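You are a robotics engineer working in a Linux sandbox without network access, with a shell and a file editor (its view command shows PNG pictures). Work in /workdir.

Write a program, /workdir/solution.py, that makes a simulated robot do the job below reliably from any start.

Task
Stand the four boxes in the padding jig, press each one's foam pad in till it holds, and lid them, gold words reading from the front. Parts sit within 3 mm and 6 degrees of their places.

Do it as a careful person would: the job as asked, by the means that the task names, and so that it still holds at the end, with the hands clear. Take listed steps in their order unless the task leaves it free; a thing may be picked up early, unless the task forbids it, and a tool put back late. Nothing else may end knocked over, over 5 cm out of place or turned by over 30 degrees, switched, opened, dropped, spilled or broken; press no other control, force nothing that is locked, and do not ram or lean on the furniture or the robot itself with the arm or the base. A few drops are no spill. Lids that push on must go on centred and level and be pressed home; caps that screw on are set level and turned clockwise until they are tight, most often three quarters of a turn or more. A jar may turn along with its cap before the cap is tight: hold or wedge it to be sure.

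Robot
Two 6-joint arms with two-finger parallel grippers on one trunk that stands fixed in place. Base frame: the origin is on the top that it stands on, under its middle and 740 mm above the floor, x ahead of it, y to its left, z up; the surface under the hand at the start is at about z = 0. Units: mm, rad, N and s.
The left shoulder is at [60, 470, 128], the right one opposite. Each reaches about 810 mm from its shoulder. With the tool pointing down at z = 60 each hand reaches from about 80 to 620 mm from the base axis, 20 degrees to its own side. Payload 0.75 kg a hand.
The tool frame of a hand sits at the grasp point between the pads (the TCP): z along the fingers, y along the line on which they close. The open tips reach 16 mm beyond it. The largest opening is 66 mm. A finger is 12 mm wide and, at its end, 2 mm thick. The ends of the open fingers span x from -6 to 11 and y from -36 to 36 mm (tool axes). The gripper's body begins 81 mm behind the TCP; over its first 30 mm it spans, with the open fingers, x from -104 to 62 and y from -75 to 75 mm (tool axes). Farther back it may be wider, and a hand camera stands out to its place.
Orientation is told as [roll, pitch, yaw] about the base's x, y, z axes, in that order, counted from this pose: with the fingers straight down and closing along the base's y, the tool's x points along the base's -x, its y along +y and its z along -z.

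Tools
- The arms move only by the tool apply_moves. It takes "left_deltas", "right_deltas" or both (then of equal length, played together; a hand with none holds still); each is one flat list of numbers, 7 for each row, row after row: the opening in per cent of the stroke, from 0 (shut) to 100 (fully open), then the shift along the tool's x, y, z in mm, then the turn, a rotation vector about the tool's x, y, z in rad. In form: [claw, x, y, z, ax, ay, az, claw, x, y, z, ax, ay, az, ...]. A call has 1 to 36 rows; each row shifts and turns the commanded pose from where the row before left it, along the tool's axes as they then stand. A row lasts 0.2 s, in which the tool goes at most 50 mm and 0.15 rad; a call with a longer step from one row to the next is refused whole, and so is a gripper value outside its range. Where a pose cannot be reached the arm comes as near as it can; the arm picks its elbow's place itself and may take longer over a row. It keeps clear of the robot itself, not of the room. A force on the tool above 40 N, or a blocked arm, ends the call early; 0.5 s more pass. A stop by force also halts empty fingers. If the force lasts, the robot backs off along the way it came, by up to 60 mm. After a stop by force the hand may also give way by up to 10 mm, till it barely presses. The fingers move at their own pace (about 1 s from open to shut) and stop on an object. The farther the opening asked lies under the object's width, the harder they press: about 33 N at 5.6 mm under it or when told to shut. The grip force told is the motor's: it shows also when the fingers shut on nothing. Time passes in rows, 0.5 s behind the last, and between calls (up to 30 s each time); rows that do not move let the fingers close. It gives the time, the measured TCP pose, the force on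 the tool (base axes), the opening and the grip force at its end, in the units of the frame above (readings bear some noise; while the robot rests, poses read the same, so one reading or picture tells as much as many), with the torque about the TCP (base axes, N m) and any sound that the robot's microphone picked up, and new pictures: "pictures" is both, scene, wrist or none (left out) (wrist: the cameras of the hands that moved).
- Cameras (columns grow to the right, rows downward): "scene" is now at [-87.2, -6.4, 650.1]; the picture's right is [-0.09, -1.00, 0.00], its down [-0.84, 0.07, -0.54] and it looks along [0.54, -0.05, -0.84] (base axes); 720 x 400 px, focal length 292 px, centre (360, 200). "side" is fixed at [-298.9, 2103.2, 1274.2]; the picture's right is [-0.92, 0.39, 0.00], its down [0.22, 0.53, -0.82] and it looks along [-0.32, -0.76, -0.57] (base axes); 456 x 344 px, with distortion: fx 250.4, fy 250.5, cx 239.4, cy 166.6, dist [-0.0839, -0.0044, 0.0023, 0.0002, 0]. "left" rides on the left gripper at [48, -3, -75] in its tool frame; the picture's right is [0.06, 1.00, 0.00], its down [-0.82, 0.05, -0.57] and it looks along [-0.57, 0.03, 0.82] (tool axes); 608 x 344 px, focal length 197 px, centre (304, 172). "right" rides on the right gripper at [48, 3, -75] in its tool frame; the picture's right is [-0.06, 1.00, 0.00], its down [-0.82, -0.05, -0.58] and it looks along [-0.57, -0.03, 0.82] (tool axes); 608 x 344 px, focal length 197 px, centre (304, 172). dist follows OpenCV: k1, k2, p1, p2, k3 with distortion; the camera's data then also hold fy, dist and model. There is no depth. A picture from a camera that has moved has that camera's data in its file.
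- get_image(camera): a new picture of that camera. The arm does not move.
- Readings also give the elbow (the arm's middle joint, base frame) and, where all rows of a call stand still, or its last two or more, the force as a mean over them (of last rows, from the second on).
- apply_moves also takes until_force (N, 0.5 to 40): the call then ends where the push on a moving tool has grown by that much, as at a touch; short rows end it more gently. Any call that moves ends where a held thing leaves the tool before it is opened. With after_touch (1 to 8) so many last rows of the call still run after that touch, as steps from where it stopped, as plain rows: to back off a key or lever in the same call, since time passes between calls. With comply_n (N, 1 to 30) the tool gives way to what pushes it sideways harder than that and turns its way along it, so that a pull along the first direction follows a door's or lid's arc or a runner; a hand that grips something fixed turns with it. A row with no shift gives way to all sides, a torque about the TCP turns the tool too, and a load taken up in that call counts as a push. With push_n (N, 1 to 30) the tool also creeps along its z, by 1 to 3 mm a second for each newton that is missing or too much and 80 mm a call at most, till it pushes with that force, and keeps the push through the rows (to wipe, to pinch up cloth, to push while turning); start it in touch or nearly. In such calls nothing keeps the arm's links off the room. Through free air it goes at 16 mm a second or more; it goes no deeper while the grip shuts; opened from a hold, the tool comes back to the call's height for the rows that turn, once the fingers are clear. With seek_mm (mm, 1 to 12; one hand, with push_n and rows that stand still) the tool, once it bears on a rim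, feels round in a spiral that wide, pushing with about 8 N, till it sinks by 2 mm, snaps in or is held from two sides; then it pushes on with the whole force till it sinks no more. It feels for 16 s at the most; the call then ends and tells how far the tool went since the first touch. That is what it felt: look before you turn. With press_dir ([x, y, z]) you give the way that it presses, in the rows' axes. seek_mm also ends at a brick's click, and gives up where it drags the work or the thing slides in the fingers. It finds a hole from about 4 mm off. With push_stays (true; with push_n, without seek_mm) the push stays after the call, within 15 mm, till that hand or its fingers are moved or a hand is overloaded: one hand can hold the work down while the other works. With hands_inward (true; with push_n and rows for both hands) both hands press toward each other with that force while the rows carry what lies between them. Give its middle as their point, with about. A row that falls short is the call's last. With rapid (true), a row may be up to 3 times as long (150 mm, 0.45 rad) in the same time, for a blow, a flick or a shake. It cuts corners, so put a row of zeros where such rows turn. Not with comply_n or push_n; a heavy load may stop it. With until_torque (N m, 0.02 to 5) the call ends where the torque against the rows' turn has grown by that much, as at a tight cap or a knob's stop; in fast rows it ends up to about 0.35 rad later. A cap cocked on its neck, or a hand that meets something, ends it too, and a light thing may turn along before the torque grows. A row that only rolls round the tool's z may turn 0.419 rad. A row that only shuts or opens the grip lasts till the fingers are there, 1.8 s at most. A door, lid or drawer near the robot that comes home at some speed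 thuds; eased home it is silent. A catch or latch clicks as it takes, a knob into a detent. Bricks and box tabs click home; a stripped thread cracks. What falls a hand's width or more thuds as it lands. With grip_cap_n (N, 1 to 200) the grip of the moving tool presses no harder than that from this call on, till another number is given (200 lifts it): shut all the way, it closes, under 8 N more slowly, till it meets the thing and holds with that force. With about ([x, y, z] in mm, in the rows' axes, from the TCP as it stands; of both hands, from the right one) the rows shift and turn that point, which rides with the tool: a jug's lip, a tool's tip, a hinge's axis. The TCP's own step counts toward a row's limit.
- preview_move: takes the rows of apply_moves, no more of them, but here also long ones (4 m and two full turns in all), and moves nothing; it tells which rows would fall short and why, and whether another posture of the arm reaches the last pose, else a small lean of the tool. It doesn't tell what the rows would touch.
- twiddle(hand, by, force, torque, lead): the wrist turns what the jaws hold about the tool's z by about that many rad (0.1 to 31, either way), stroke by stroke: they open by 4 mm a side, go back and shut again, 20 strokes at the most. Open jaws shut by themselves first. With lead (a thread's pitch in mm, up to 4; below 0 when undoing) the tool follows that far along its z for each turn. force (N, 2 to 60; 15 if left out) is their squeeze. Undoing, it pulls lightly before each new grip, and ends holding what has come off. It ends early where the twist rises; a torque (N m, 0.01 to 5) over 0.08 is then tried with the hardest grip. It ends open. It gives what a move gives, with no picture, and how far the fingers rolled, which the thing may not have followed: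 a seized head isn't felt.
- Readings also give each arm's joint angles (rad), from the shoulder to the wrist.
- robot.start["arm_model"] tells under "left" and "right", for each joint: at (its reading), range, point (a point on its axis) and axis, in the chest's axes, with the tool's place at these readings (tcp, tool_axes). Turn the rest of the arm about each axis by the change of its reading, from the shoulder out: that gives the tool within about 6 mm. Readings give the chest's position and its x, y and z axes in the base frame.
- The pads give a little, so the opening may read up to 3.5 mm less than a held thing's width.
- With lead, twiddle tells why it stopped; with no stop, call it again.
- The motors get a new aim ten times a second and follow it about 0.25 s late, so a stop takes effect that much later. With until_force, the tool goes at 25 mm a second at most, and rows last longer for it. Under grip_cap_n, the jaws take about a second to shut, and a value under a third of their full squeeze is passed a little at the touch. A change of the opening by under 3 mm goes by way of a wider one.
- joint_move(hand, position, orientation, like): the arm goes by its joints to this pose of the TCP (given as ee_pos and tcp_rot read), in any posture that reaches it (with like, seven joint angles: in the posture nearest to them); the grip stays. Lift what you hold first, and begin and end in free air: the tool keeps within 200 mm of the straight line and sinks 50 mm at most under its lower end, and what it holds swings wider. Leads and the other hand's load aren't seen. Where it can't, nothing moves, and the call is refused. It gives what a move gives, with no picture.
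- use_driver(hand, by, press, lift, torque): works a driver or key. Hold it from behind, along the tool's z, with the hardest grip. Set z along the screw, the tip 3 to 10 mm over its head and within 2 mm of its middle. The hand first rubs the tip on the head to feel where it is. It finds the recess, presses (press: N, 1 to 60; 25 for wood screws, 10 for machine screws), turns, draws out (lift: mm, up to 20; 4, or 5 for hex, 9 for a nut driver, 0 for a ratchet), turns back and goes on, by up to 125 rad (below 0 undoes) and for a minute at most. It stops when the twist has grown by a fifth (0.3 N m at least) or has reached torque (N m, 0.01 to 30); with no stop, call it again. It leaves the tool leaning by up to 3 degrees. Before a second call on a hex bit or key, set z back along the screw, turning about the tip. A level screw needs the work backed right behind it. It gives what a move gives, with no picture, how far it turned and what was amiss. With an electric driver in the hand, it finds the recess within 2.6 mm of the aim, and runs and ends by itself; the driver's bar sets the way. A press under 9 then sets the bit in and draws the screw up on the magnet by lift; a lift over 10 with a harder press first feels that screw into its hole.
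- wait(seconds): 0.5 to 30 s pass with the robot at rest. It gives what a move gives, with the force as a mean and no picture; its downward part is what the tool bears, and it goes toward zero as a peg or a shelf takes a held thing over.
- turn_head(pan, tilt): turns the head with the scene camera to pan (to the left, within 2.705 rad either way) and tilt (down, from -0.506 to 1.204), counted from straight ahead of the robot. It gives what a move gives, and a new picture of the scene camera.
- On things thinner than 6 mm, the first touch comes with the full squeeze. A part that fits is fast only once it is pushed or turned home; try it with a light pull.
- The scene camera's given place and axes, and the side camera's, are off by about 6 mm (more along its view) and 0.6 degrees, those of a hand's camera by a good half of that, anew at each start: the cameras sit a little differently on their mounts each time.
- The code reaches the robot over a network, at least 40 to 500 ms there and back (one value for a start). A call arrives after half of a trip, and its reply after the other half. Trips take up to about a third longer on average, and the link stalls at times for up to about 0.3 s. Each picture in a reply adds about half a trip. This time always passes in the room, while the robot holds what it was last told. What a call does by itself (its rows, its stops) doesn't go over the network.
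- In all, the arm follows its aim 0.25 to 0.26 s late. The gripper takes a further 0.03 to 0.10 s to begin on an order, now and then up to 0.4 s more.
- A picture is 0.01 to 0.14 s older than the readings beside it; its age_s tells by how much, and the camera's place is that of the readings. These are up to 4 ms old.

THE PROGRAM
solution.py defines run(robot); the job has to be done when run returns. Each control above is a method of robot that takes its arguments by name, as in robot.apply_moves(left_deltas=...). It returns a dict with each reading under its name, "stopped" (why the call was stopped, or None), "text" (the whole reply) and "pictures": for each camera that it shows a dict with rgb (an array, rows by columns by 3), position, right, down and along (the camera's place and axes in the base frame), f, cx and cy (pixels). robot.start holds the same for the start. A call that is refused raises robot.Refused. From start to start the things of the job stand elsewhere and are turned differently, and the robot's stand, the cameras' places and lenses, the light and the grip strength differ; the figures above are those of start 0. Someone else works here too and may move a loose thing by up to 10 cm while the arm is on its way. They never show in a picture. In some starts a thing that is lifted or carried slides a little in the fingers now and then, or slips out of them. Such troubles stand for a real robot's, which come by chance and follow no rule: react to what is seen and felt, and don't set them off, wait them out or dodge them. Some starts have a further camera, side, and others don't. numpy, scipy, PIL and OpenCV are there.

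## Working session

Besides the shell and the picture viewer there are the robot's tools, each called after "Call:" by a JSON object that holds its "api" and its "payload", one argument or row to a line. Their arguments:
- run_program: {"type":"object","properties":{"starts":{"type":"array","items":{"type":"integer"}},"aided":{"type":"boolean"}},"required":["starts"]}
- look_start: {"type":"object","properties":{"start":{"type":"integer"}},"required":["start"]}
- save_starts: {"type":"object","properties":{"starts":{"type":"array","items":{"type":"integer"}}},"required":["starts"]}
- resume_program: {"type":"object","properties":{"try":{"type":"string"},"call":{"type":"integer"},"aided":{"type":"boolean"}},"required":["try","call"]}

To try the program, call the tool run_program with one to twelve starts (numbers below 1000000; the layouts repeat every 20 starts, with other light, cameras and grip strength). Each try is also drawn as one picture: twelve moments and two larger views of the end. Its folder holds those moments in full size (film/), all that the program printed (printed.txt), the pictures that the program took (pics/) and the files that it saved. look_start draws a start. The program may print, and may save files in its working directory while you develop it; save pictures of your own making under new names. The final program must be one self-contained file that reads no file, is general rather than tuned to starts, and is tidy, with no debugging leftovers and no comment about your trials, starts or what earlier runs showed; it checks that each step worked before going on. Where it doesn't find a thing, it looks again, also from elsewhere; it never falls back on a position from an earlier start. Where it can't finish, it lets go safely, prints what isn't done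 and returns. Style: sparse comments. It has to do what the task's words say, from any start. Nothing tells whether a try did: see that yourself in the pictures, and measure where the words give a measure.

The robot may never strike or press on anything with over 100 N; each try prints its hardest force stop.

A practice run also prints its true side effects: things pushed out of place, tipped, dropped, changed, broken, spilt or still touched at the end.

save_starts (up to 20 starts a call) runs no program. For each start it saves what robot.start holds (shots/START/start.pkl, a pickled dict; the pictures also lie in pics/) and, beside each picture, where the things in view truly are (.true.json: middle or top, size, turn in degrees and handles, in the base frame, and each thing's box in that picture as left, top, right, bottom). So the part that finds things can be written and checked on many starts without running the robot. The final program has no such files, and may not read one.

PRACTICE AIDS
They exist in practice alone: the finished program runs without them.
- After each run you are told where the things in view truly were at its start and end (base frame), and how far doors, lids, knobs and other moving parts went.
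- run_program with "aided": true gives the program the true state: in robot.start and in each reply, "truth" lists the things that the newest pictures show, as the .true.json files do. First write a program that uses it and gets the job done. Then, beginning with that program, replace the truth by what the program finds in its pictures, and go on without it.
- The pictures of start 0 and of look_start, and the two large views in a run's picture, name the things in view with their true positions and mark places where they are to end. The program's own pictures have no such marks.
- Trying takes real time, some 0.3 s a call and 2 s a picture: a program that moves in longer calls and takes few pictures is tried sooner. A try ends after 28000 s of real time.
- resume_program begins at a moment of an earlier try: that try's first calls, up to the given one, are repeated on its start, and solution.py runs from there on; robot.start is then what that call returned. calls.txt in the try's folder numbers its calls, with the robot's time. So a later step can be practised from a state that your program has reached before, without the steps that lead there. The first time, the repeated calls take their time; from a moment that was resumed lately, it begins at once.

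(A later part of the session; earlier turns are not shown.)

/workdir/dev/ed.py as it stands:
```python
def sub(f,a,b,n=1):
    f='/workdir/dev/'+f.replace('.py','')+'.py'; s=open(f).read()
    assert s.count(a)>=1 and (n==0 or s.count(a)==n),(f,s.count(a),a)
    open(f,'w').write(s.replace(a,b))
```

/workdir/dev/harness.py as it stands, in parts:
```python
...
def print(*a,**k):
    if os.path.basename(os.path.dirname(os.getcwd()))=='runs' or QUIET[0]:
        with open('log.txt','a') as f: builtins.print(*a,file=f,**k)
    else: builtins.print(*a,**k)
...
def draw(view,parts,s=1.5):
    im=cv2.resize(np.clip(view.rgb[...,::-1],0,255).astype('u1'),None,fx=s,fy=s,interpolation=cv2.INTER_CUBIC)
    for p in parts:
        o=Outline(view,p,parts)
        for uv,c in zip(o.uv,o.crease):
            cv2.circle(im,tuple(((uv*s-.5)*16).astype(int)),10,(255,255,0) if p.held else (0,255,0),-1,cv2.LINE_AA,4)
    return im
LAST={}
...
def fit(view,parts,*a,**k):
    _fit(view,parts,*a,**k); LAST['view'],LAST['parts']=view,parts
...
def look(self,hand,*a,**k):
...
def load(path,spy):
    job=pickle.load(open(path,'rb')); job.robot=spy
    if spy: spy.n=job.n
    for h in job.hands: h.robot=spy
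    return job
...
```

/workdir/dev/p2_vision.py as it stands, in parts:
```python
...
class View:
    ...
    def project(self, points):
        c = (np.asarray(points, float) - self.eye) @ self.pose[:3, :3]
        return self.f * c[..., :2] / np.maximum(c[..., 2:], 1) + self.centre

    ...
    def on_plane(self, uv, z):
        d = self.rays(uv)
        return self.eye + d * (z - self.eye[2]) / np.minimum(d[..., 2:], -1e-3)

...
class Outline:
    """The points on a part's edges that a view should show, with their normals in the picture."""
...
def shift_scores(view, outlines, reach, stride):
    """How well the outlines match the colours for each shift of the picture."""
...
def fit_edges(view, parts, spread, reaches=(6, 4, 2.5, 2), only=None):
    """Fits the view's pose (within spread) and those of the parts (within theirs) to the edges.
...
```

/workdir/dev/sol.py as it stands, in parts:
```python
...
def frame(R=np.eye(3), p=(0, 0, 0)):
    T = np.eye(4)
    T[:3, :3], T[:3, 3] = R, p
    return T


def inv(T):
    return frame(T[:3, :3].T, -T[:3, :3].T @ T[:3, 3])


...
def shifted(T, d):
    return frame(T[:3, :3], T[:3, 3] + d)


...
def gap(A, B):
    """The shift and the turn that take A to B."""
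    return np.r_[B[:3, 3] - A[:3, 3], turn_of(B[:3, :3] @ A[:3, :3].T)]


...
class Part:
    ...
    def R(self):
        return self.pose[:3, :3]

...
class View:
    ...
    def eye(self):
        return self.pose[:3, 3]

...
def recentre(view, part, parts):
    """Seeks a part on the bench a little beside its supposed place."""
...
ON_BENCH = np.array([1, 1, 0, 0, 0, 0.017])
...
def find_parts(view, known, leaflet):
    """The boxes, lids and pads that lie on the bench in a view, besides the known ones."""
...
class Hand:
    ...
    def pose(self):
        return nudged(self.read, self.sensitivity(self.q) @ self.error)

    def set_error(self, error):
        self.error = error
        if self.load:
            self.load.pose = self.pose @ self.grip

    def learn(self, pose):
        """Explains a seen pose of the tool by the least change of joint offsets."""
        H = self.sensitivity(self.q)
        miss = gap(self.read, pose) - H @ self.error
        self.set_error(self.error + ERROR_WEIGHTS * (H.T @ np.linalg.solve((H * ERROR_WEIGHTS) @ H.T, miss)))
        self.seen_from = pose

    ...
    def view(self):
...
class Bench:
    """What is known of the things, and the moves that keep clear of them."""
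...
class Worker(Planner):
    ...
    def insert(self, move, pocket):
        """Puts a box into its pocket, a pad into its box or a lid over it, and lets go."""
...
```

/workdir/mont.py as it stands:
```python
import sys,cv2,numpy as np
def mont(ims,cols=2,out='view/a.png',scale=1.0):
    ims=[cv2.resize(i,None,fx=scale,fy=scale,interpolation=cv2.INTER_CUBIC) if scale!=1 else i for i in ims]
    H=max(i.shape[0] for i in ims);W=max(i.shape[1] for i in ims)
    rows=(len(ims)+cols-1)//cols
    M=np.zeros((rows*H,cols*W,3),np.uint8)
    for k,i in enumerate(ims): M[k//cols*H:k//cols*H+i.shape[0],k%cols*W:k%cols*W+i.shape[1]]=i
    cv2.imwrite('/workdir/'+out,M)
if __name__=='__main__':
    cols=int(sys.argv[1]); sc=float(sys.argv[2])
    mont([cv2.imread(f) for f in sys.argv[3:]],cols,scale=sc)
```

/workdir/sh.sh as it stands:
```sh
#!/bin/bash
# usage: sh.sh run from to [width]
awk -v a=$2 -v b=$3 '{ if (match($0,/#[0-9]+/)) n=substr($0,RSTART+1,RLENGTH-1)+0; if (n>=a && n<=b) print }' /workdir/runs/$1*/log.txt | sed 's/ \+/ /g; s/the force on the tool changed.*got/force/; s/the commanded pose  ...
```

```bash
cd /workdir && cat > dev/t33.py <<'E'
import sys,glob,re; sys.path.insert(0,'/workdir/dev')
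from harness import *
import harness
sol.Bench.look=harness._look
ims=[]
for a in sys.argv[1:]:
    f,kind=a.split(':'); job=load(f,None)
    hand=[h for h in job.hands if h.picture is not None and not h.parked][0]
    p=min([q for q in job.loose if q.kind==kind],key=lambda q:np.linalg.norm(q.p-hand.pose[:3,3])); p0=p.pose
    v=hand.view(); c=v.project(p.p).astype(int)
    s=4
    im=draw(v,[p],s); cl=cv2.resize((v.classes[...,::-1]*255).clip(0,255).astype('u1'),None,fx=s,fy=s,interpolation=cv2.INTER_NEAREST)
    crop=lambda im: im[max(0,c[1]-60)*s:(max(0,c[1]-60)+120)*s,(c[0]-55)*s:(c[0]+55)*s]
    v2=job.look(hand); 
    ims.append(np.hstack([crop(im),crop(cl),crop(draw(LAST['view'],[p],s))]))
cv2.imwrite('view/a.png',np.vstack(ims))
E
python3 dev/t33.py runs/032_start61/look084.pkl:box runs/032_start61/look104.pkl:box; sed -n '/^class View/,/^class Part/p' dev/p2_vision.py
```

```text
class View:
    def __init__(self, picture):
        rgb = picture['rgb'].astype(np.float32)
        few = rgb[::4, ::4].reshape(-1, 3)
        top = few.max(1)
        grey = few[(top > 75) & (top < 240) & (few.min(1) > 0.74 * top)]
        if len(grey) > 200:
            tone = np.median(grey, 0)
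            rgb = rgb * np.clip(150 / tone.mean(), 0.7, 1.4) * (tone.mean() / tone) ** 0.8
        self.rgb = rgb.astype(np.float32)
        self.classes = colour_classes(cv2.GaussianBlur(self.rgb, (0, 0), 0.5))
        r, g, b = cv2.split(self.rgb)
        self.gold = ramp((g - b) / (r + 20), 0.04, 0.22) * ramp(r - b, 25, 50)
        self.f = picture['f']
        self.centre = np.array([picture['cx'], picture['cy']])
        self.shape = rgb.shape[:2]
        axes = np.stack([picture['right'], picture['down'], picture['along']], 1)
        self.pose = frame(Rotation.from_matrix(axes).as_matrix(), picture['position'])
        self.blind = np.zeros(self.shape, np.uint8)

    @property
    def eye(self):
        return self.pose[:3, 3]

    def project(self, points):
        c = (np.asarray(points, float) - self.eye) @ self.pose[:3, :3]
        return self.f * c[..., :2] / np.maximum(c[..., 2:], 1) + self.centre

    def rays(self, uv):
        xy = (np.asarray(uv, float) - self.centre) / self.f
        return np.concatenate([xy, np.ones_like(xy[..., :1])], -1) @ self.pose[:3, :3].T

    def on_plane(self, uv, z):
        d = self.rays(uv)
        return self.eye + d * (z - self.eye[2]) / np.minimum(d[..., 2:], -1e-3)

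    def open_at(self, uv, margin=3):
        h, w = self.shape
        inside = (uv > margin).all(1) & (uv < (w - margin, h - margin)).all(1)
        u, v = np.clip(uv, 0, (w - 1, h - 1)).astype(int).T
        return inside & (self.blind[v, u] == 0)

    def move(self, pose, parts):
        for part in parts:
            if part.held:
                part.pose = pose @ inv(self.pose) @ part.pose
        self.pose = pose


class Outline:
    """The points on a part's edges that a view should show, with their normals in the picture."""

    def __init__(self, view, part, others):
        e = part.edges
        points = carry(part.pose, e[:, :3])
        tangent, f1, f2 = (e[:, i:i + 3] @ part.R.T for i in (3, 6, 9))
        to_eye = unit(view.eye - points)
        c1, c2 = (f1 * to_eye).sum(1), (f2 * to_eye).sum(1)
        pocket = e[:, 12] > 0
        crease = (c1 > 0) & (c2 > 0) & ~pocket
        uv = view.project(points)
        keep = ((c1 > 0) | (c2 > 0)) & view.open_at(uv) & ((points - view.eye) @ view.pose[:3, 2] > 20)
        scale = view.f / np.linalg.norm(view.eye - points, axis=1)
        keep &= ~crease | (np.minimum(c1, c2) * part.size.min() * scale > 5)
        if part.mouth:
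            on_rim = (e[:, 2] * part.mouth > part.half[2] - 0.1)
            keep &= ~(crease & on_rim)
        if pocket.any():
            keep &= ~pocket | (scale > 0.6)
        along = view.project(points + tangent) - uv
        normal = unit(along + 1e-9)[:, ::-1] * (1, -1)
        inward = view.project(points - np.where(((c1 > c2) | pocket)[:, None], f2, f1)) - uv
        normal *= np.where((inward * normal).sum(1) > 0, -1, 1)[:, None]
        index = np.flatnonzero(keep)
        for other in [part] + [o for o in others if o is not part]:
            if len(index) and not (other.kind == 'jig' and (other is part or part.held)):
                near_points = points[index] + to_eye[index] * (0.3 if other is part else 2.5)
                hidden = other.hides(view.eye, near_points, -0.1 if other is part else 1.2)
                if other is not part and other.colour == part.colour:
                    beyond = view.eye + 2000 * view.rays(uv[index] + 1.5 * normal[index])
                    hidden |= other.hides(view.eye, beyond, 1.0) & ~crease[index]
                index = index[~hidden]
        self.part, self.local, self.uv, self.normal = part, e[index, :3], uv[index], normal[index]
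        self.pocket, self.crease = pocket[index], crease[index]
        self.weight = np.minimum(1, np.linalg.norm(along[index], axis=1) * 2 / 3)
        # A face that is seen at a grazing angle mirrors the room and loses its colour.
        self.plain = self.weight * ~self.crease * ~self.pocket * ramp(np.maximum(c1, c2)[index], 0.05, 0.3)
        self.along = unit(along[index] + 1e-9)
        self.faint = False

    def search(self, view, reach):
        """For each point the nearest fitting edge along the normal: its offset and its quality.

        Also notes the edges that confirm the pose though they are too faint to guide it.
        """
        k = np.arange(-reach - 4, reach + 4.01, 0.5)
        line = self.uv[:, None] + k[None, :, None] * self.normal[:, None]
        rgb = sum(sample(view.rgb, line + s * self.along[:, None]) for s in (-1, 0, 1)) / 3
        classes = sample(view.classes, line)
        own = classes[..., self.part.colour]
        n = len(k)

        def at(a, px):
            return a[:, 8 + int(2 * px):n - 8 + int(2 * px)]

        light = rgb.sum(2) + 20
        step = at(light, -1) / at(light, 1) - 1
        if not self.part.held:
            shadow = (self.part.colour == DARK) & (step[:, n // 2 - 8] < -0.24)
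            self.faint = (own[:, n // 2 - 3] > 0.7) & (shadow | (own[:, n // 2 + 3] < 0.3))
        both = at(own, -2) * at(own, 2)
        contrast = np.linalg.norm(at(rgb, -1.5) - at(rgb, 1.5), axis=2)
        fit = np.maximum(at(own, -1), at(own, -2)) * (1 - at(own, 2)) * ramp(contrast, 10, 30)
        if self.part.colour == WOOD:
            fit = fit * (1 - at(classes[..., RED], 2)) * (1 - at(classes[..., DARK], 2))
        even = ramp(abs(at(light, -1.5) / at(light, -4) - 1), 0.2, 0.06)
        fit = np.where(self.pocket[:, None], both * ramp(step, 0.03, 0.16) * even, fit)
        fit = np.where(self.crease[:, None], both * ramp(abs(step), 0.06, 0.3), fit)
        slope = np.linalg.norm(at(rgb, -0.5) - at(rgb, 0.5), axis=2)
        offsets = k[8:-8]
        merit = fit * np.sqrt(slope) * np.exp(-0.5 * (offsets / reach) ** 2)
        best = merit.argmax(1)
        row = np.arange(len(best))
        window = best[:, None] + 8 + np.arange(-4, 5)
        profile = rgb[row[:, None], window]
        change = (np.diff(profile, axis=1) * (profile[:, -2] - profile[:, 1])[:, None]).sum(2)
        change = np.maximum(change - 0.25 * change.max(1, keepdims=True), 0) + 1e-9
        fine = change @ np.arange(-1.75, 1.8, 0.5) / change.sum(1)
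        quality = fit[row, best] * np.where(self.crease, 0.3, np.where(self.pocket, 0.6, 1))
        return offsets[best] + fine, quality


def shift_scores(view, outlines, reach, stride):
    """How well the outlines match the colours for each shift of the picture."""
    steps = np.arange(-reach, reach + 0.1, stride)
    shifts = np.stack(np.meshgrid(steps, steps), -1).reshape(-1, 2)
    score = np.zeros(len(shifts))
    for o in outlines:
        use = np.flatnonzero(~o.pocket & ~o.crease)[::2]
        if len(use):
            mask = np.ascontiguousarray(view.classes[..., o.part.colour]) * (view.blind == 0)
            uv, n = o.uv[use, None] + shifts, max(1.5, stride) * o.normal[use, None]
            score += o.weight[use] @ np.maximum(sample(mask, uv - n) - sample(mask, uv + n), -0.3)
    return shifts, score


def aim_view(view, parts, reach):
    """Turns the view till the standing parts roughly lie on their colours."""
    start, best = view.pose, (-np.inf, view.pose)
    for yaw in (0, -2.5 * DEG, 2.5 * DEG):
        view.move(nudged(start, np.r_[0, 0, 0, 0, 0, yaw]), parts)
        shifts, score = shift_scores(view, [Outline(view, p, parts) for p in parts if not p.held], reach, 2)
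        score *= 1 - 0.15 * (shifts ** 2).sum(1) / reach ** 2 - abs(yaw)
        du, dv = shifts[score.argmax()] / view.f / 1.15
        if score.max() > best[0]:
            best = score.max(), view.pose @ frame(turn([dv, -du, 0]))
    view.move(best[1], parts)


def recentre(view, part, parts):
    """Seeks a part on the bench a little beside its supposed place."""
    start, found = part.pose, part.found
    shifts, score = shift_scores(view, [Outline(view, part, parts)], 80, 2)
    part.pose = frame(part.R, view.on_plane(view.project(part.p) + shifts[score.argmax()], part.p[2]))
    part.spread = 8 * ON_BENCH
    fit_edges(view, parts, np.zeros(6), (12, 8, 5, 3, 2), [part])
    if part.found < max(found + 0.05, 0.75):
        stayed = np.linalg.norm(part.p - start[:3, 3]) < 2.5
        part.pose, part.found = start, found if stayed or found > 0.7 else 0.0


def lean(view, part, parts):
    """How far a part that should be level appears to be tilted."""
    level, part.spread = part.pose, 3 * ANY_WAY
    fit_edges(view, parts, np.zeros(6), (6, 4, 3, 2, 2), [part])
    tilt, part.pose = np.arccos(min(part.R[2, 2], 1)), level
    return tilt


def fit_edges(view, parts, spread, reaches=(6, 4, 2.5, 2), only=None):
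    """Fits the view's pose (within spread) and those of the parts (within theirs) to the edges.

    Leaves in each part how much of its outline was looked for, and the share that was found.
    """
    used = parts if only is None else only
    prior = np.concatenate([spread] + [p.spread for p in used])
    free = prior > 0
    moved = np.zeros(len(prior))
    for reach in reaches:
        found = []
        for i, part in enumerate(used):
            o = Outline(view, part, parts)
            part.shown, part.found = 0.0, 0.0
            if len(o.uv) > 3:
                offset, quality = o.search(view, reach)
                found.append((i, o, o.uv + offset[:, None] * o.normal, quality))
        for _ in range(3):
            H = np.diag(1 / np.maximum(prior, 1e-6) ** 2)
            g = -H @ moved
            for i, o, target, quality in found:
                part = o.part
                points = carry(part.pose, o.local)
                c = (points - view.eye) @ view.pose[:3, :3]
                miss = ((target - view.project(points)) * o.normal).sum(1)
                a = np.c_[o.normal, -(o.normal * c[:, :2]).sum(1) / c[:, 2]] * view.f / c[:, 2:]
                a = a @ view.pose[:3, :3].T
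                J = np.c_[-a, -np.cross(points - view.eye, a), a @ part.basis,
                          np.cross(points - part.p, a) @ part.basis]
                J[:, :6] *= not part.held
                w = o.weight * quality / (1 + (miss / (0.3 * reach)) ** 2) ** 2
                where = np.r_[0:6, 6 * i + 6:6 * i + 12]
                H[np.ix_(where, where)] += (J.T * w) @ J
                g[where] += (J.T * w) @ miss
                part.shown = o.plain.sum()
                part.found = o.plain @ ((abs(miss) < 1.2) & (quality > 0.3) | o.faint) / max(part.shown, 1e-6)
            step = np.zeros(len(prior))
            step[free] = np.linalg.solve(H[np.ix_(free, free)], g[free])
            moved += step
            for i, part in enumerate(used):
                part.pose = nudged(part.pose, (step[6 * i + 6:6 * i + 12].reshape(2, 3) @ part.basis.T).ravel())
            view.move(nudged(view.pose, step[:6]), parts)
```

View /workdir/view/a.png

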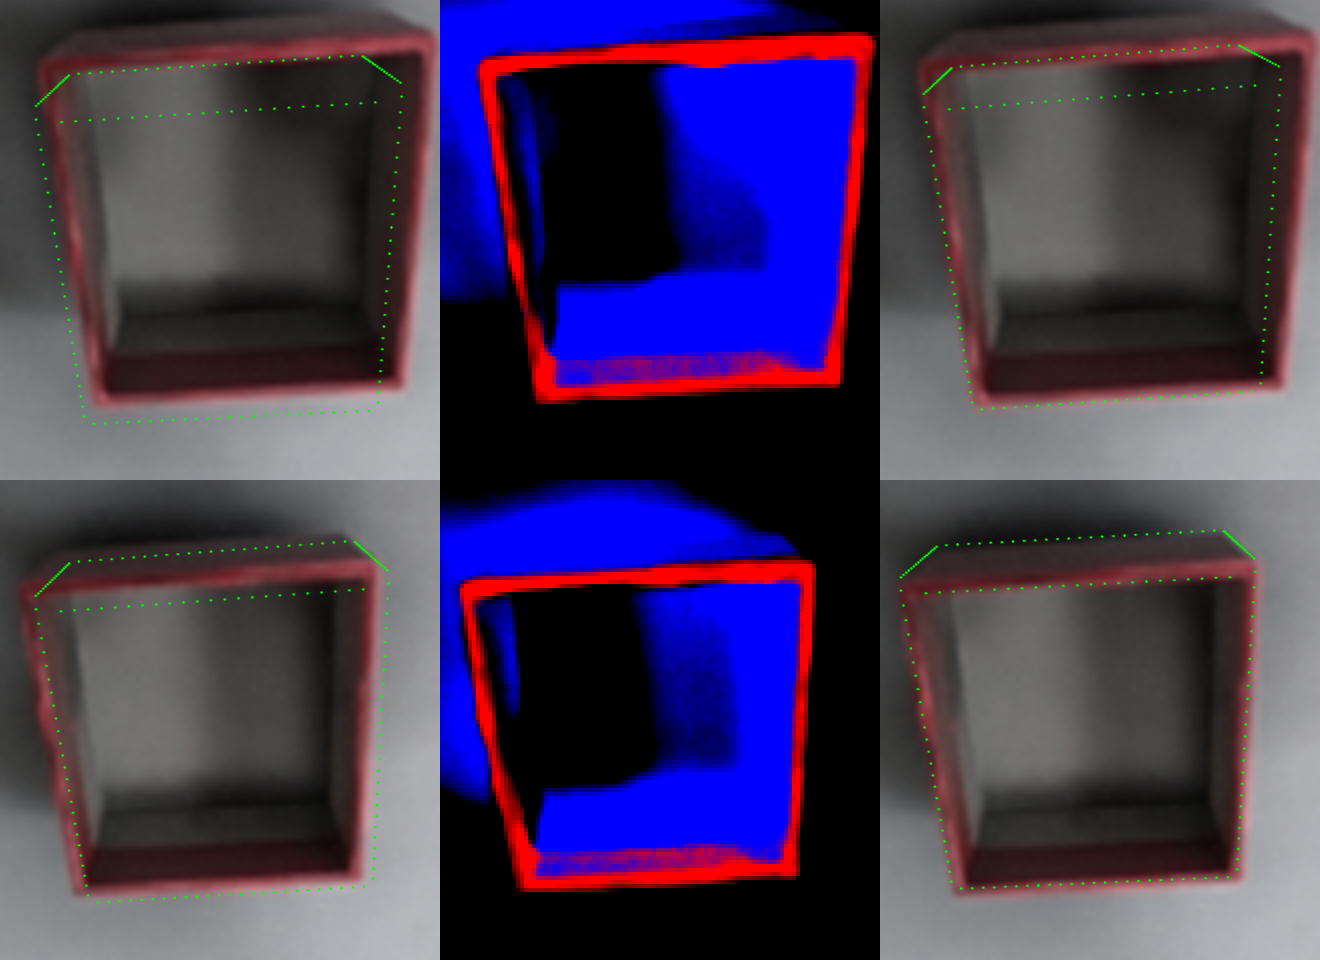

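```bash
cd /workdir && cat > dev/t34.py <<'E'
import sys,glob,re; sys.path.insert(0,'/workdir/dev')
from harness import *
import harness
sol.Bench.look=harness._look
for a in sys.argv[1:]:
  for dz in (0,-5,-10,5):
    f,kind=a.split(':'); job=load(f,None)
    hand=[h for h in job.hands if h.picture is not None and not h.parked][0]
    p=min([q for q in job.loose if q.kind==kind],key=lambda q:np.linalg.norm(q.p-hand.pose[:3,3])); p0=p.pose
    h0=hand.pose; e0=hand.error; sf=hand.seen_from
    hand.set_error(e0+np.eye(9)[8]*dz)
    v=job.look(hand); print(f[-11:],dz,' look',gap(h0,hand.pose),round(p.found,2),gap(p0,p.pose),[(str(q),round(float(q.found),2),round(q.shown)) for q in job.things if q.shown>5])
    if p.found<.88:
        # free scale
        start=p.pose
        shifts, score = shift_scores(v, [Outline(v, p, job.things)], 80, 2)
        p.pose = frame(p.R, v.on_plane(v.project(p.p) + shifts[score.argmax()], p.p[2]))
        p.spread = np.array([8,8,8,0,0,.14])
        fit_edges(v, job.things, np.zeros(6), (12, 8, 5, 3, 2), [p]); print('    free z',p.found,gap(start,p.pose))
E
python3 dev/t34.py runs/032_start61/look021.pkl:box runs/032_start61/look084.pkl:box
```

```text
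look021.pkl 0  look [-0.53  0.43  9.01 -0.    0.04 -0.01] 0.51 [0. 0. 0. 0. 0. 0.] [('jig', 1.0, 48), ('ring pad', 1.0, 48), ('ring box', 0.51, 98)]
    free z 0.5123223400995778 [-4.14  0.63 -0.25  0.    0.    0.02]
look021.pkl -5  look [-2.37  0.38 -0.22  0.01 -0.01 -0.  ] 0.52 [0. 0. 0. 0. 0. 0.] [('jig', 1.0, 47), ('ring pad', 1.0, 48), ('ring box', 0.52, 104)]
    free z 0.9425622049401247 [-4.2  -3.2  -0.7   0.    0.    0.03]
look021.pkl -10  look [-2.98  1.1   0.52 -0.   -0.01 -0.01] 0.95 [-4.84 -2.89  0.    0.    0.    0.01] [('jig', 1.0, 48), ('ring pad', 1.0, 48), ('ring box', 0.95, 101)]
look021.pkl 5  look [ 0.94  3.12  8.71 -0.01  0.05 -0.01] 0.51 [0. 0. 0. 0. 0. 0.] [('jig', 1.0, 49), ('ring box', 0.99, 50), ('ring pad', 0.98, 48), ('ring box', 0.51, 97)]
    free z 0.9384483550337577 [-4.08 -0.82  7.39  0.    0.    0.  ]
look084.pkl 0  look [ 2.5   0.1   3.8   0.    0.02 -0.01] 0.51 [0. 0. 0. 0. 0. 0.] [('jig', 1.0, 47), ('ring pad', 1.0, 49), ('ring box', 0.51, 100)]
    free z 0.9386081568293355 [-4.49 -2.6   6.77  0.    0.   -0.01]
look084.pkl -5  look [ 2.47  0.12 -3.45  0.01 -0.01  0.  ] 0.51 [0. 0. 0. 0. 0. 0.] [('jig', 1.0, 46), ('ring pad', 1.0, 49), ('ring box', 0.51, 106)]
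    free z 0.49199984532546226 [-0.5   0.46  0.07  0.    0.   -0.01]
look084.pkl -10  look [ 2.46  0.02 -3.55  0.01 -0.01  0.  ] 0.51 [0. 0. 0. 0. 0. 0.] [('jig', 1.0, 46), ('ring pad', 1.0, 49), ('ring box', 0.51, 106)]
    free z 0.5106643368212886 [-0.47  0.39 -0.01  0.    0.   -0.01]
look084.pkl 5  look [ 3.47  1.64  3.81  0.01  0.02 -0.  ] 0.51 [0. 0. 0. 0. 0. 0.] [('jig', 1.0, 47), ('ring pad', 1.0, 49), ('ring box', 0.51, 100)]
    free z 0.5279769018326933 [-3.16  3.11  0.13  0.    0.   -0.01]
```

```bash
cd /workdir && cat dev/ed.py && cat dev/build.py && python3 - <<'E'
import sys; sys.path.insert(0,'dev')
from ed import sub
sub('p2_vision', '''    start, found = part.pose, part.found
    shifts, score = shift_scores(view, [Outline(view, part, parts)], 80, 2)
    part.pose = frame(part.R, view.on_plane(view.project(part.p) + shifts[score.argmax()], part.p[2]))
    part.spread = 8 * ON_BENCH
    fit_edges(view, parts, np.zeros(6), (12, 8, 5, 3, 2), [part])
    if part.found < max(found + 0.05, 0.75):
        stayed = np.linalg.norm(part.p - start[:3, 3]) < 2.5
        part.pose, part.found = start, found if stayed or found > 0.7 else 0.0
''','''    found, start, camera = part.found, part.pose, view.pose
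    shifts, score = shift_scores(view, [Outline(view, part, parts)], 80, 2)
    middle = frame(part.R, view.on_plane(view.project(part.p) + shifts[score.argmax()], part.p[2]))
    fits = []
    for offset in (0 * X, 4 * X, -4 * X, 4 * Y, -4 * Y):
        part.pose, part.spread, view.pose = shifted(middle, offset), 8 * ON_BENCH, camera
        fit_edges(view, parts, np.r_[3 * Z, 0, 0, 0], (6, 4, 3, 2) if fits else (12, 8, 5, 3, 2), [part])
        fits.append((part.found, part.pose, view.pose))
    part.found, part.pose, view.pose = max(fits, key=lambda fit: fit[0])
    if part.found < max(found + 0.05, 0.75):
        stayed = np.linalg.norm(part.p - start[:3, 3]) < 2.5
        part.found, part.pose, view.pose = found if stayed or found > 0.7 else 0.0, start, camera
''')
sub('p8_job','''            recentre(view, part, self.things)
''','''            recentre(view, part, self.things)
            hand.learn(view.pose @ inv(hand.camera))
''')
E
cp dev/sol.py dev/sol_old.py; python3 dev/build.py; cat > dev/t35.py <<'E'
import sys,glob,re; sys.path.insert(0,'/workdir/dev')
from harness import *
import harness, sol_old
from multiprocessing import Pool
sol.Bench.look=harness._look
def one(f):
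    try: job=load(f,None)
    except Exception: return
    hs=[h for h in job.hands if h.picture is not None and not h.parked]
    if not hs or hs[0].load or hs[0].camera is None or hs[0].seen_from is None: return
    hand=hs[0]
    for h in job.hands: h.__dict__.setdefault('trusted',h.error)
    c=[q for q in job.loose if not q.checked and not q.astray and np.linalg.norm(q.p-hand.pose[:3,3])<85]
    if not c: return
    p=min(c,key=lambda q:np.linalg.norm((q.p-hand.pose[:3,3])[:2]))
    if np.linalg.norm((p.p-hand.pose[:3,3])[:2])>30: return
    v=job.look(hand)
    if not v or p.found>=.88: return 'ok'
    p0,f0,c0=p.pose,p.found,v.pose
    sol_old.recentre(v,p,job.things); a=(p.found,gap(p0,p.pose)[:2])
    p.pose,p.found=p0,f0
    recentre(v,p,job.things)
    return f'{f[-19:]} {p} {f0:.2f} old {a[0]:.2f} {a[1]} new {p.found:.2f} {gap(p0,p.pose)[:2]} dz {gap(c0,v.pose)[2]:.1f}'
fs=sorted(glob.glob('runs/03[12]*/look*.pkl'))
with Pool(4) as P: r=[x for x in P.map(one,fs,8) if x]
print(len(r)); print('\n'.join(x for x in r if x!='ok'))
E
nproc; time python3 dev/t35.py
```

```text
def sub(f,a,b,n=1):
    f='/workdir/dev/'+f.replace('.py','')+'.py'; s=open(f).read()
    assert s.count(a)>=1 and (n==0 or s.count(a)==n),(f,s.count(a),a)
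    open(f,'w').write(s.replace(a,b))
import glob,sys
src=''.join(open(f).read() for f in sorted(glob.glob('/workdir/dev/p[0-9]_*.py'))).rstrip()+'\n'
open('/workdir/dev/sol.py','w').write(src)
if len(sys.argv)>1: open('/workdir/solution.py','w').write(''.join(l for l in src.splitlines(True) if not l.rstrip().endswith('# dev')))
2
  second look 0.54 0.54
  second look 0.53 0.53
  second look 0.51 0.51
  second look 0.53 0.53
  second look 0.53 0.53
  second look 0.53 0.53
  second look 0.46 0.46
  second look 0.55 0.55
  second look 0.15 0.55
  second look 0.49 0.49
400
start37/look241.pkl ring lid 0.69 old 0.69 [0. 0.] new 0.96 [0.8  0.27] dz 2.9
start37/look246.pkl ring lid 0.68 old 0.68 [0. 0.] new 0.93 [ 0.06 -1.84] dz 0.0
start37/look281.pkl ring lid 0.69 old 0.69 [0. 0.] new 0.92 [ 0.59 -1.82] dz -0.1
start39/look015.pkl ring box 0.73 old 0.99 [0.19 0.88] new 0.99 [0.41 0.56] dz -0.2
start40/look128.pkl earring box 0.01 old 0.96 [-26.14  16.84] new 0.96 [-26.52  17.49] dz 1.8
start40/look258.pkl earring pad 0.76 old 0.99 [-2.98  0.05] new 0.99 [-2.93  0.05] dz -0.1
start40/look305.pkl earring pad 0.76 old 0.97 [-3.76  0.14] new 0.97 [-3.84  0.15] dz 0.2
start42/look111.pkl earring box 0.14 old 0.00 [0. 0.] new 0.80 [13.83 -3.33] dz -2.3
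start43/look016.pkl ring box 0.84 old 0.84 [0. 0.] new 0.84 [0. 0.] dz 0.0
start43/look128.pkl earring box 0.08 old 0.00 [0. 0.] new 0.94 [-9.44 35.69] dz -1.7
start44/look265.pkl ring lid 0.70 old 0.70 [0. 0.] new 0.93 [ 0.46 -1.6 ] dz -0.1
start45/look093.pkl earring box 0.25 old 0.77 [-39.67 -18.44] new 0.76 [-39.7  -18.49] dz 0.2
start45/look207.pkl ring lid 0.68 old 0.68 [0. 0.] new 0.96 [ 1.88 -0.64] dz 0.1
start45/look213.pkl ring lid 0.79 old 0.79 [0. 0.] new 0.99 [ 1.3  -0.49] dz 0.1
start46/look077.pkl earring box 0.87 old 0.97 [ 0.29 -0.03] new 0.98 [ 0.36 -0.19] dz -0.6
start46/look117.pkl earring box 0.27 old 0.95 [-39.67 -16.77] new 0.95 [-39.64 -16.72] dz -0.2
start47/look103.pkl earring box 0.24 old 0.93 [-13.4  -11.73] new 0.99 [-13.06 -11.31] dz -2.7
start49/look029.pkl ring box 0.34 old 0.00 [0. 0.] new 0.00 [0. 0.] dz 0.0
start49/look034.pkl ring box 0.33 old 0.00 [0. 0.] new 0.00 [0. 0.] dz 0.0
start49/look112.pkl earring box 0.29 old 0.93 [-39.48 -19.96] new 0.93 [-39.53 -19.97] dz 0.2
start55/look018.pkl ring box 0.84 old 0.84 [0. 0.] new 0.84 [0. 0.] dz 0.0
start55/look038.pkl ring box 0.86 old 0.86 [0. 0.] new 0.86 [0. 0.] dz 0.0
start55/look050.pkl ring box 0.83 old 0.83 [0. 0.] new 0.83 [0. 0.] dz 0.0
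start55/look559.pkl ring box 0.09 old 0.00 [0. 0.] new 0.00 [0. 0.] dz 0.0
start55/look017.pkl ring box 0.87 old 0.94 [-0.02  0.03] new 0.94 [-0.04 -0.02] dz 0.2
start55/look034.pkl ring box 0.88 old 0.88 [0. 0.] new 0.88 [0. 0.] dz 0.0
start55/look045.pkl ring box 0.84 old 0.84 [0. 0.] new 0.84 [0. 0.] dz 0.0
start55/look058.pkl ring box 0.88 old 0.88 [0. 0.] new 0.88 [0. 0.] dz 0.0
start55/look181.pkl ring pad 0.00 old 1.00 [ 3.73 13.15] new 1.00 [ 3.66 13.24] dz -0.4
start56/look053.pkl ring box 0.09 old 0.97 [31.04 45.34] new 0.98 [31.06 45.67] dz 1.2
start56/look064.pkl ring box 0.67 old 0.97 [1.51 0.19] new 0.97 [1.49 0.15] dz -0.2
start56/look186.pkl ring pad 0.65 old 0.65 [0. 0.] new 0.65 [0. 0.] dz 0.0
start56/look240.pkl earring pad 0.88 old 0.88 [0. 0.] new 0.88 [0. 0.] dz 0.0
start56/look318.pkl ring lid 0.70 old 0.70 [0. 0.] new 0.93 [ 1.64 -0.24] dz 0.2
start57/look169.pkl earring pad 0.09 old 0.00 [0. 0.] new 0.00 [0. 0.] dz 0.0
start57/look222.pkl ring lid 0.70 old 0.70 [0. 0.] new 0.94 [ 0.08 -1.89] dz -0.0
start57/look245.pkl ring lid 0.69 old 0.69 [0. 0.] new 0.91 [ 0.74 -2.15] dz 0.2
start58/look015.pkl ring box 0.87 old 0.94 [0.1  0.01] new 0.87 [0. 0.] dz 0.0
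start58/look028.pkl ring box 0.70 old 0.70 [0. 0.] new 0.70 [0. 0.] dz 0.0
start58/look035.pkl ring box 0.70 old 0.70 [0. 0.] new 0.70 [0. 0.] dz 0.0
start59/look209.pkl ring lid 0.69 old 0.69 [0. 0.] new 0.94 [ 2.07 -0.5 ] dz -0.1
start60/look092.pkl earring box 0.11 old 0.95 [-25.37  26.38] new 0.98 [-25.12  26.06] dz -1.0
start60/look161.pkl earring pad 0.76 old 0.95 [-2.89  0.05] new 0.95 [-2.87  0.04] dz -0.1
start60/look381.pkl ring lid 0.73 old 0.73 [0. 0.] new 1.00 [-1.91 -0.03] dz -0.2
start61/look016.pkl ring box 0.00 old 0.00 [0. 0.] new 0.00 [0. 0.] dz 0.0
start61/look021.pkl ring box 0.51 old 0.00 [0. 0.] new 0.92 [-5.16 -3.18] dz -7.2
start61/look084.pkl ring box 0.51 old 0.51 [0. 0.] new 0.92 [-4.65 -2.65] dz -6.8
start61/look150.pkl earring box 0.82 old 0.89 [-6.33 -0.24] new 1.00 [-6.26 -0.08] dz -2.1
start61/look162.pkl earring box 0.00 old 0.00 [0. 0.] new 0.83 [-14.75  35.46] dz -1.8
start61/look310.pkl ring lid 0.69 old 0.69 [0. 0.] new 0.97 [ 0.04 -2.69] dz -0.4
start62/look113.pkl earring box 0.06 old 0.80 [-40.45   4.63] new 0.95 [-40.42   4.87] dz -2.4
start62/look130.pkl ring pad 0.54 old 1.00 [-1.5   5.12] new 1.00 [-1.47  5.05] dz 0.3
start63/look030.pkl ring box 0.34 old 0.00 [0. 0.] new 0.00 [0. 0.] dz 0.0
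start63/look035.pkl ring box 0.34 old 0.00 [0. 0.] new 0.00 [0. 0.] dz 0.0
start63/look058.pkl ring box 0.00 old 1.00 [17.69 -1.75] new 1.00 [18.06 -1.91] dz 0.8
start63/look069.pkl ring box 0.52 old 0.95 [1.69 2.26] new 0.95 [1.67 2.33] dz -0.3
start63/look126.pkl earring box 0.12 old 0.80 [-14.41  33.88] new 0.95 [-14.25  33.  ] dz -1.7
start64/look016.pkl ring box 0.50 old 0.95 [-1.51  0.53] new 0.95 [-1.48  0.45] dz 0.9
start64/look041.pkl ring box 0.85 old 0.85 [0. 0.] new 0.97 [-0.02 -2.24] dz 4.6
start64/look249.pkl ring lid 0.69 old 0.69 [0. 0.] new 0.99 [-0.1  -1.99] dz 0.1
start65/look015.pkl ring box 0.86 old 0.86 [0. 0.] new 0.86 [0. 0.] dz 0.0
start65/look057.pkl ring box 0.87 old 0.87 [0. 0.] new 0.87 [0. 0.] dz 0.0
start65/look074.pkl earring box 0.58 old 0.83 [ 1.84 -1.62] new 0.92 [ 2.65 -1.07] dz -1.5
start65/look100.pkl earring box 0.06 old 0.84 [-37.6   -7.87] new 0.85 [-37.58  -7.85] dz -0.1
start66/look016.pkl ring box 0.84 old 0.99 [ 0.33 -0.18] new 0.99 [ 0.38 -0.27] dz -0.3
start66/look068.pkl earring box 0.00 old 0.00 [0. 0.] new 0.00 [0. 0.] dz 0.0
start66/look114.pkl earring box 0.07 old 0.89 [-39.    -8.04] new 0.94 [-38.72  -7.85] dz -1.4
start66/look225.pkl ring lid 0.70 old 0.70 [0. 0.] new 1.00 [ 0.71 -1.09] dz 0.2
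real	0m55.135s
user	1m40.333s
sys	0m3.412s
```

```bash
cd /workdir && python3 mont.py 2 0.7 runs/032_start63/look030.jpg runs/032_start63/look035.jpg runs/032_start58/look028.jpg runs/032_start58/look035.jpg; ./sh.sh 032_start58 26 40 200; ./sh.sh 032_start63 27 46 330 | grep -v lift
```

```text
 #27 left {'grip_cap_n': 200} pos [218.3, -6.0, 89.9] F [-0.4, 0.3, -1.3] w 66.0 0.0 
 look#27 l at [222.39 -11.41 89.88] d [-0.1 -0.12 0.23] [-0.23 -0. -0.12] | jig:1.00/133 rlid:1.00/48 epad:1.00/19 rpad:1.00/30 rbox:0.99/97
check ring box 0.99 96.65 [-0.85 0.71 0. 0. 0. 0.01]
The ring box is in its place.
TRUTH [([218.0, -4.0, 26.0], -90.0, 0), ([120.0, 321.0, 17.0], -120.0, 180)] mine [222.17 -8.81 26. ]
saved s1 at call 27
STEP (('ring', -45, -52.3), 'box') call 27
 look#28 l at [125.23 305.03 123.63] d [ 0.44 -1.14 15.25] [ 2.68 2.6 -1.14] | jig:1.00/20 rbox:0.70/69 epad:1.00/43
 look#30 l at [119.79 311.55 74.57] d [-0.73 2.57 -0.58] [ 0.42 0.13 -0.06] | rbox:0.49/84 epad:1.00/13
Trouble: the ring box is not where it was.
 #31 left {'grip_cap_n': 200} pos [115.8, 314.3, 61.5] F [0.2, -0.4, 1.1] w 60.0 0.0 
 lift l 51 moved [ 0.51 -0.52 51.68] dq [ 2. -115. -100. -7. 206. 49.]
 loose earring box[335. 383. 25.]! earring box[400. 174. 14.] ring box[120. 311. 25.]! earring lid[ 386. -330. 8.] earring lid[ 352. -213. 8.] ring lid[ 138. -332. 10.] ring lid[ 200. -222. 10.] earri
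saved k34 at call 34
STEP (('ring', -45, -52.3), 'box') call 34
 look#35 l at [124.62 307.4 109.14] d [ 1.15 -1.12 2.15] [-0.39 0.23 0.04] | jig:1.00/18 rbox:0.70/76 epad:1.00/42
 look#37 l at [120.43 311.75 75.7 ] d [-1.63 2.08 1. ] [ 0.41 0.35 -0.07] | rbox:0.70/84 epad:1.00/14
 #38 left {'until_force': 12} pos [116.7, 313.9, 51.5] F [1.8, -1.9, 4.4] w 48.0 0.0 STOP row 4 (left hand): force 
Trouble: the fingers met something at the ring box.
 #39 left {'grip_cap_n': 200} pos [116.5, 313.8, 51.8] F [1.9, -0.8, 5.1] w 59.8 0.0 
 lift l 57 moved [ 0.94 -0.28 59.06] dq [ -2. -134. -112. -7. 235. 39.]
 #28 right {'grip_cap_n': 200} pos [269.3, -97.6, 86.0] F [0.1, 0.2, -1.5] w 66.0 0.1 
 look#28 r at [ 272.81 -104.72 88.1 ] d [-0.24 0.22 -0.38] [0.03 0.04 0.09] | jig:1.00/232 epad:1.00/23 rlid:0.55/35 rbox:0.96/98
check ring box 0.95 97.51 [-0.73 0.12 0. 0. 0. -0.01]
The ring box is in its place.
TRUTH [([268.0, -105.0, 26.0], 90.0, 0), ([145.0, 257.0, 17.0], -128.0, 180)] mine [ 270.84 -105.66 26. ]
saved s1 at call 28
STEP (('ring', -45, -52.3), 'box') call 28
 look#30 l at [146.33 244.88 106.11] d [-0.79 2.38 -1.67] [-0.27 -0.17 0.54] | jig:0.89/75 ebox:0.92/69 rbox:0.34/66 rpad:1.00/45 epad:1.00/41
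Trouble: the ring box is not where it was.
 #31 left {'grip_cap_n': 200} pos [145.0, 246.5, 106.3] F [0.3, 0.3, 1.5] w 66.0 0.0 
 loose earring box[373. 88. 14.] ring box[145. 245. 25.]! earring pad[ 375. -191. 8.] earring box[349. 288. 25.]! earring lid[ 453. -289. 8.] earring lid[ 365. -423. 8.] ring lid[ 330. -323. 10.] ring lid[ 140. -258. 10.] ring pad[ 149. -105. 9.] ring pad[276. 151. 9.] earring pad[365. 190. 8.]
saved k34 at call 34
STEP (('ring', -45, -52.3), 'box') call 34
 look#35 l at [145.63 239.22 106.33] d [ 0.24 -4.4 -1.94] [ 0.33 -0.47 0.23] | jig:0.88/78 ebox:0.90/69 rbox:0.34/66 rpad:0.96/45 epad:1.00/38
Trouble: the ring box is not where it was.
 #36 left {'grip_cap_n': 200} pos [143.9, 245.1, 108.5] F [0.1, 0.0, 0.0] w 66.0 0.0 
 look#40 r at [ 245.46 -167.68 163.4 ] d [ 2.16 -6.38 4.2 ] [-0.49 2.94 0.2 ] | jig:0.99/63 epad:1.00/51 elid:1.00/26 rlid:0.62/10 rpad:1.00/37 rbox:0.85/52
 look#42 l at [246.23 39.02 158.69] d [ 2.03 -0.48 1.29] [ 0.38 -2.53 -1.73] | jig:0.81/52 ebox:0.80/80 rbox:0.62/18 ebox:0.88/26 rpad:1.00/44 rbox:0.91/53
 look#43 l at [102.65 253.17 153.67] d [-2.59 -1.56 3.59] [ 0.62 -0.1 -0.04] | ebox:0.94/35 ebox:1.00/26 rpad:1.00/28 epad:1.00/37
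 look#44 l at [133.73 287.5 149.48] d [ 1.62 1.05 -1.66] [ 0.38 -0.03 0.85] | jig:0.85/69 ebox:0.68/35 ebox:0.74/113 rpad:1.00/29
 look#45 l at [169.75 280.37 149.85] d [-3.17 0.34 -0.46] [ 0.32 -1.19 0.55] | jig:1.00/43 ebox:0.80/108 rpad:1.00/54 epad:1.00/16
 stray#45 took 7.2 TRUTH [([145.0, 257.0, 17.0], -128.0, 180)]
stray ring box [138.55 255.65 17.38] [ 0.02 -0. -1. ] 2655.65 0.94
 loose earring box[374. 90. 14.] earring pad[ 380. -196. 8.] earring box[352. 300. 25.]! earring lid[ 460. -297. 8.] earring lid[ 365. -423. 8.] ring lid[ 331. -321. 10.] ring lid[ 140. -258. 10.] ring pad[ 149. -105. 9.] ring pad[273. 155. 9.] earring pad[367. 194. 8.] ring box[139. 256. 17.]!
saved k45 at call 45
STEP (('ring', -45, -52.3), 'box') call 45
 look#46 l at [137.43 255.11 90.28] d [-2.51 1.83 -1.42] [0.78 0.5 0.32] | jig:0.86/75 rpad:1.00/46 epad:1.00/52 rbox:0.99/77
```

View /workdir/view/a.png

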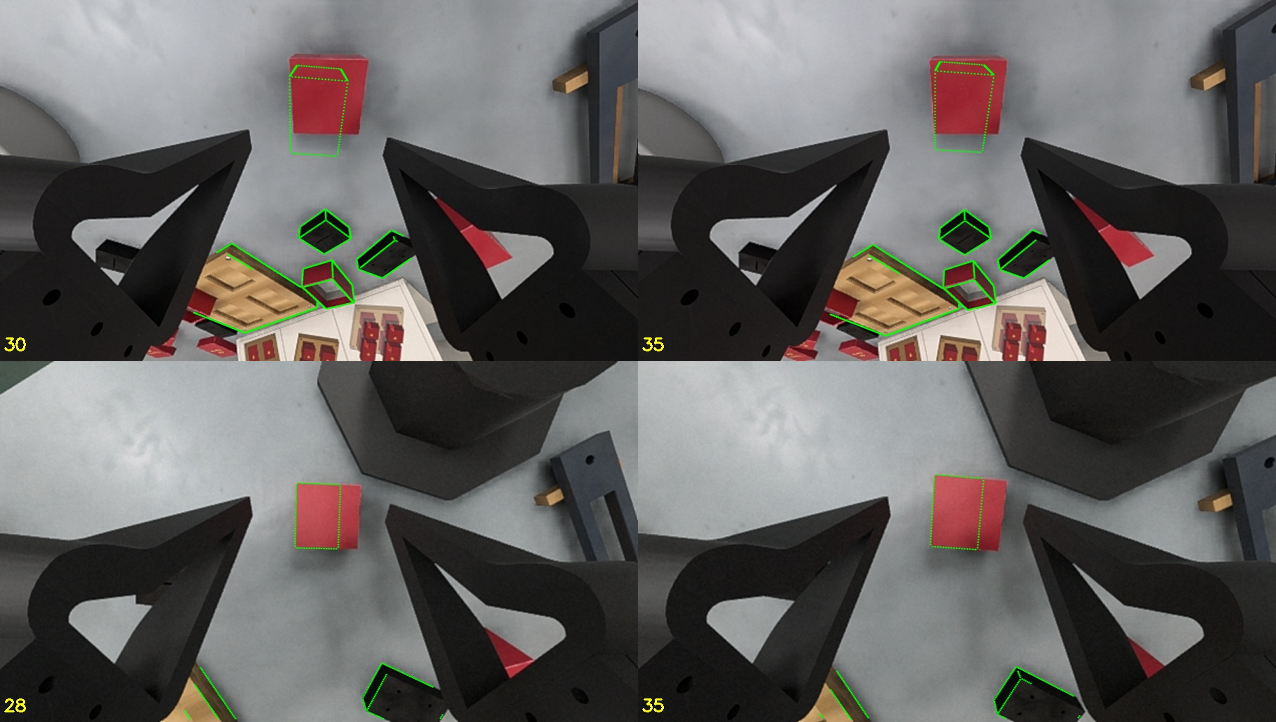

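```bash
cd /workdir && cat > dev/t36.py <<'E'
import sys,glob,re; sys.path.insert(0,'/workdir/dev')
from harness import *
import harness
sol.Bench.look=harness._look
for f in sys.argv[1:]:
    f=glob.glob('runs/03[12]_start%s/look%s.pkl'%tuple(f.split(':')))[-1]
    job=load(f,None)
    for h in job.hands: h.__dict__.setdefault('trusted',h.error)
    hand=[h for h in job.hands if h.picture is not None and not h.parked][0]
    p=min(job.loose,key=lambda q:np.linalg.norm((q.p-hand.pose[:3,3])[:2]))
    v=job.look(hand); t=time.time()
    r=find_parts(v,[q for q in job.things if q is not p],job.leaflet)
    print(f[-19:],p,p.p,p.R[2],round(p.found,2),'t',round(time.time()-t,1))
    for q in r: print('    ',q,q.p,q.R[2],round(q.match,2),round(q.found,2),round(q.shown))
E
python3 dev/t36.py 63:030 63:035 58:028 58:035 49:029 49:034 61:016 66:068 57:169 56:186 61:084 45:093 42:111 43:016
```

```text
start63/look030.pkl ring box [144.95 243.99  25.  ] [-1.  0.  0.] 0.34 t 1.7
     ring box [142.57 255.57  17.  ] [-0.  0. -1.] 0.92 0.98 70
start63/look035.pkl ring box [144.79 244.67  25.  ] [-1.  0.  0.] 0.34 t 1.5
     ring box [142.98 251.49  17.  ] [-0.  0. -1.] 0.88 0.62 69
start58/look028.pkl ring box [116.28 312.35  25.  ] [-1.  0.  0.] 0.7 t 2.3
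     ring box [123.67 321.47  17.  ] [-0.  0. -1.] 0.95 0.5 74
     ring box [117.21 319.88  17.  ] [-0.  0. -1.] 0.79 0.93 41
start58/look035.pkl ring box [116.45 312.52  25.  ] [-1.  0.  0.] 0.7 t 2.2
     ring box [124.86 321.28  17.  ] [-0.  0. -1.] 0.97 0.49 81
     ring box [117.48 319.51  17.  ] [-0.  0. -1.] 0.8 0.93 45
start49/look029.pkl ring box [259.99 361.16  25.  ] [-1.  0.  0.] 0.34 t 1.5
     ring box [265.42 371.73  17.  ] [-0.  0. -1.] 0.97 0.97 70
start49/look034.pkl ring box [260.47 363.52  25.  ] [-1.  0.  0.] 0.33 t 2.1
     ring box [264.05 372.88  17.  ] [-0.  0. -1.] 0.96 0.96 72
start61/look016.pkl ring box [163.96  58.19  17.  ] [0. 0. 1.] 0.0 t 4.2
     ring box [94.22 62.57 17.  ] [0. 0. 1.] 0.92 0.73 52
start66/look068.pkl earring box [344.33  71.15  14.  ] [0. 0. 1.] 0.0 t 2.7
     ring box [383.86  82.96  17.  ] [0. 0. 1.] 0.88 0.63 73
start57/look169.pkl earring pad [ 352.02 -198.38    8.  ] [0. 0. 1.] 0.09 t 4.1
     ring pad [ 299.34 -197.12    9.  ] [0. 0. 1.] 0.97 1.0 51
start56/look186.pkl ring pad [ 270.9  -182.46    9.  ] [0. 0. 1.] 0.65 t 6.0
     ring pad [ 270.89 -182.46    9.  ] [0. 0. 1.] 1.0 0.65 71
start61/look084.pkl ring box [87.   66.82 17.  ] [0. 0. 1.] 0.51 t 6.3
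     ring box [83.02 68.09 17.  ] [0. 0. 1.] 0.89 0.52 100
     ring box [84.74 66.49 17.  ] [0. 0. 1.] 0.68 0.71 35
     ring box [83.39 67.85 17.  ] [0. 0. 1.] 0.58 0.0 0
start45/look093.pkl earring box [176.26 213.9   14.  ] [-0.  0.  1.] 0.25 t 2.2
     ring box [132.69 210.48  17.  ] [0. 0. 1.] 0.92 0.35 86
     ring box [141.11 185.43  17.  ] [0. 0. 1.] 0.92 0.92 25
start42/look111.pkl earring box [205.82 118.56  14.  ] [ 0. -0.  1.] 0.14 t 3.7
     earring box [219.79 115.    14.  ] [-0.  0. -1.] 1.01 0.84 93
start43/look016.pkl ring box [204.91  60.33  17.  ] [0. 0. 1.] 0.84 t 1.4
     ring box [205.08  60.35  17.  ] [0. 0. 1.] 0.91 0.89 104
```

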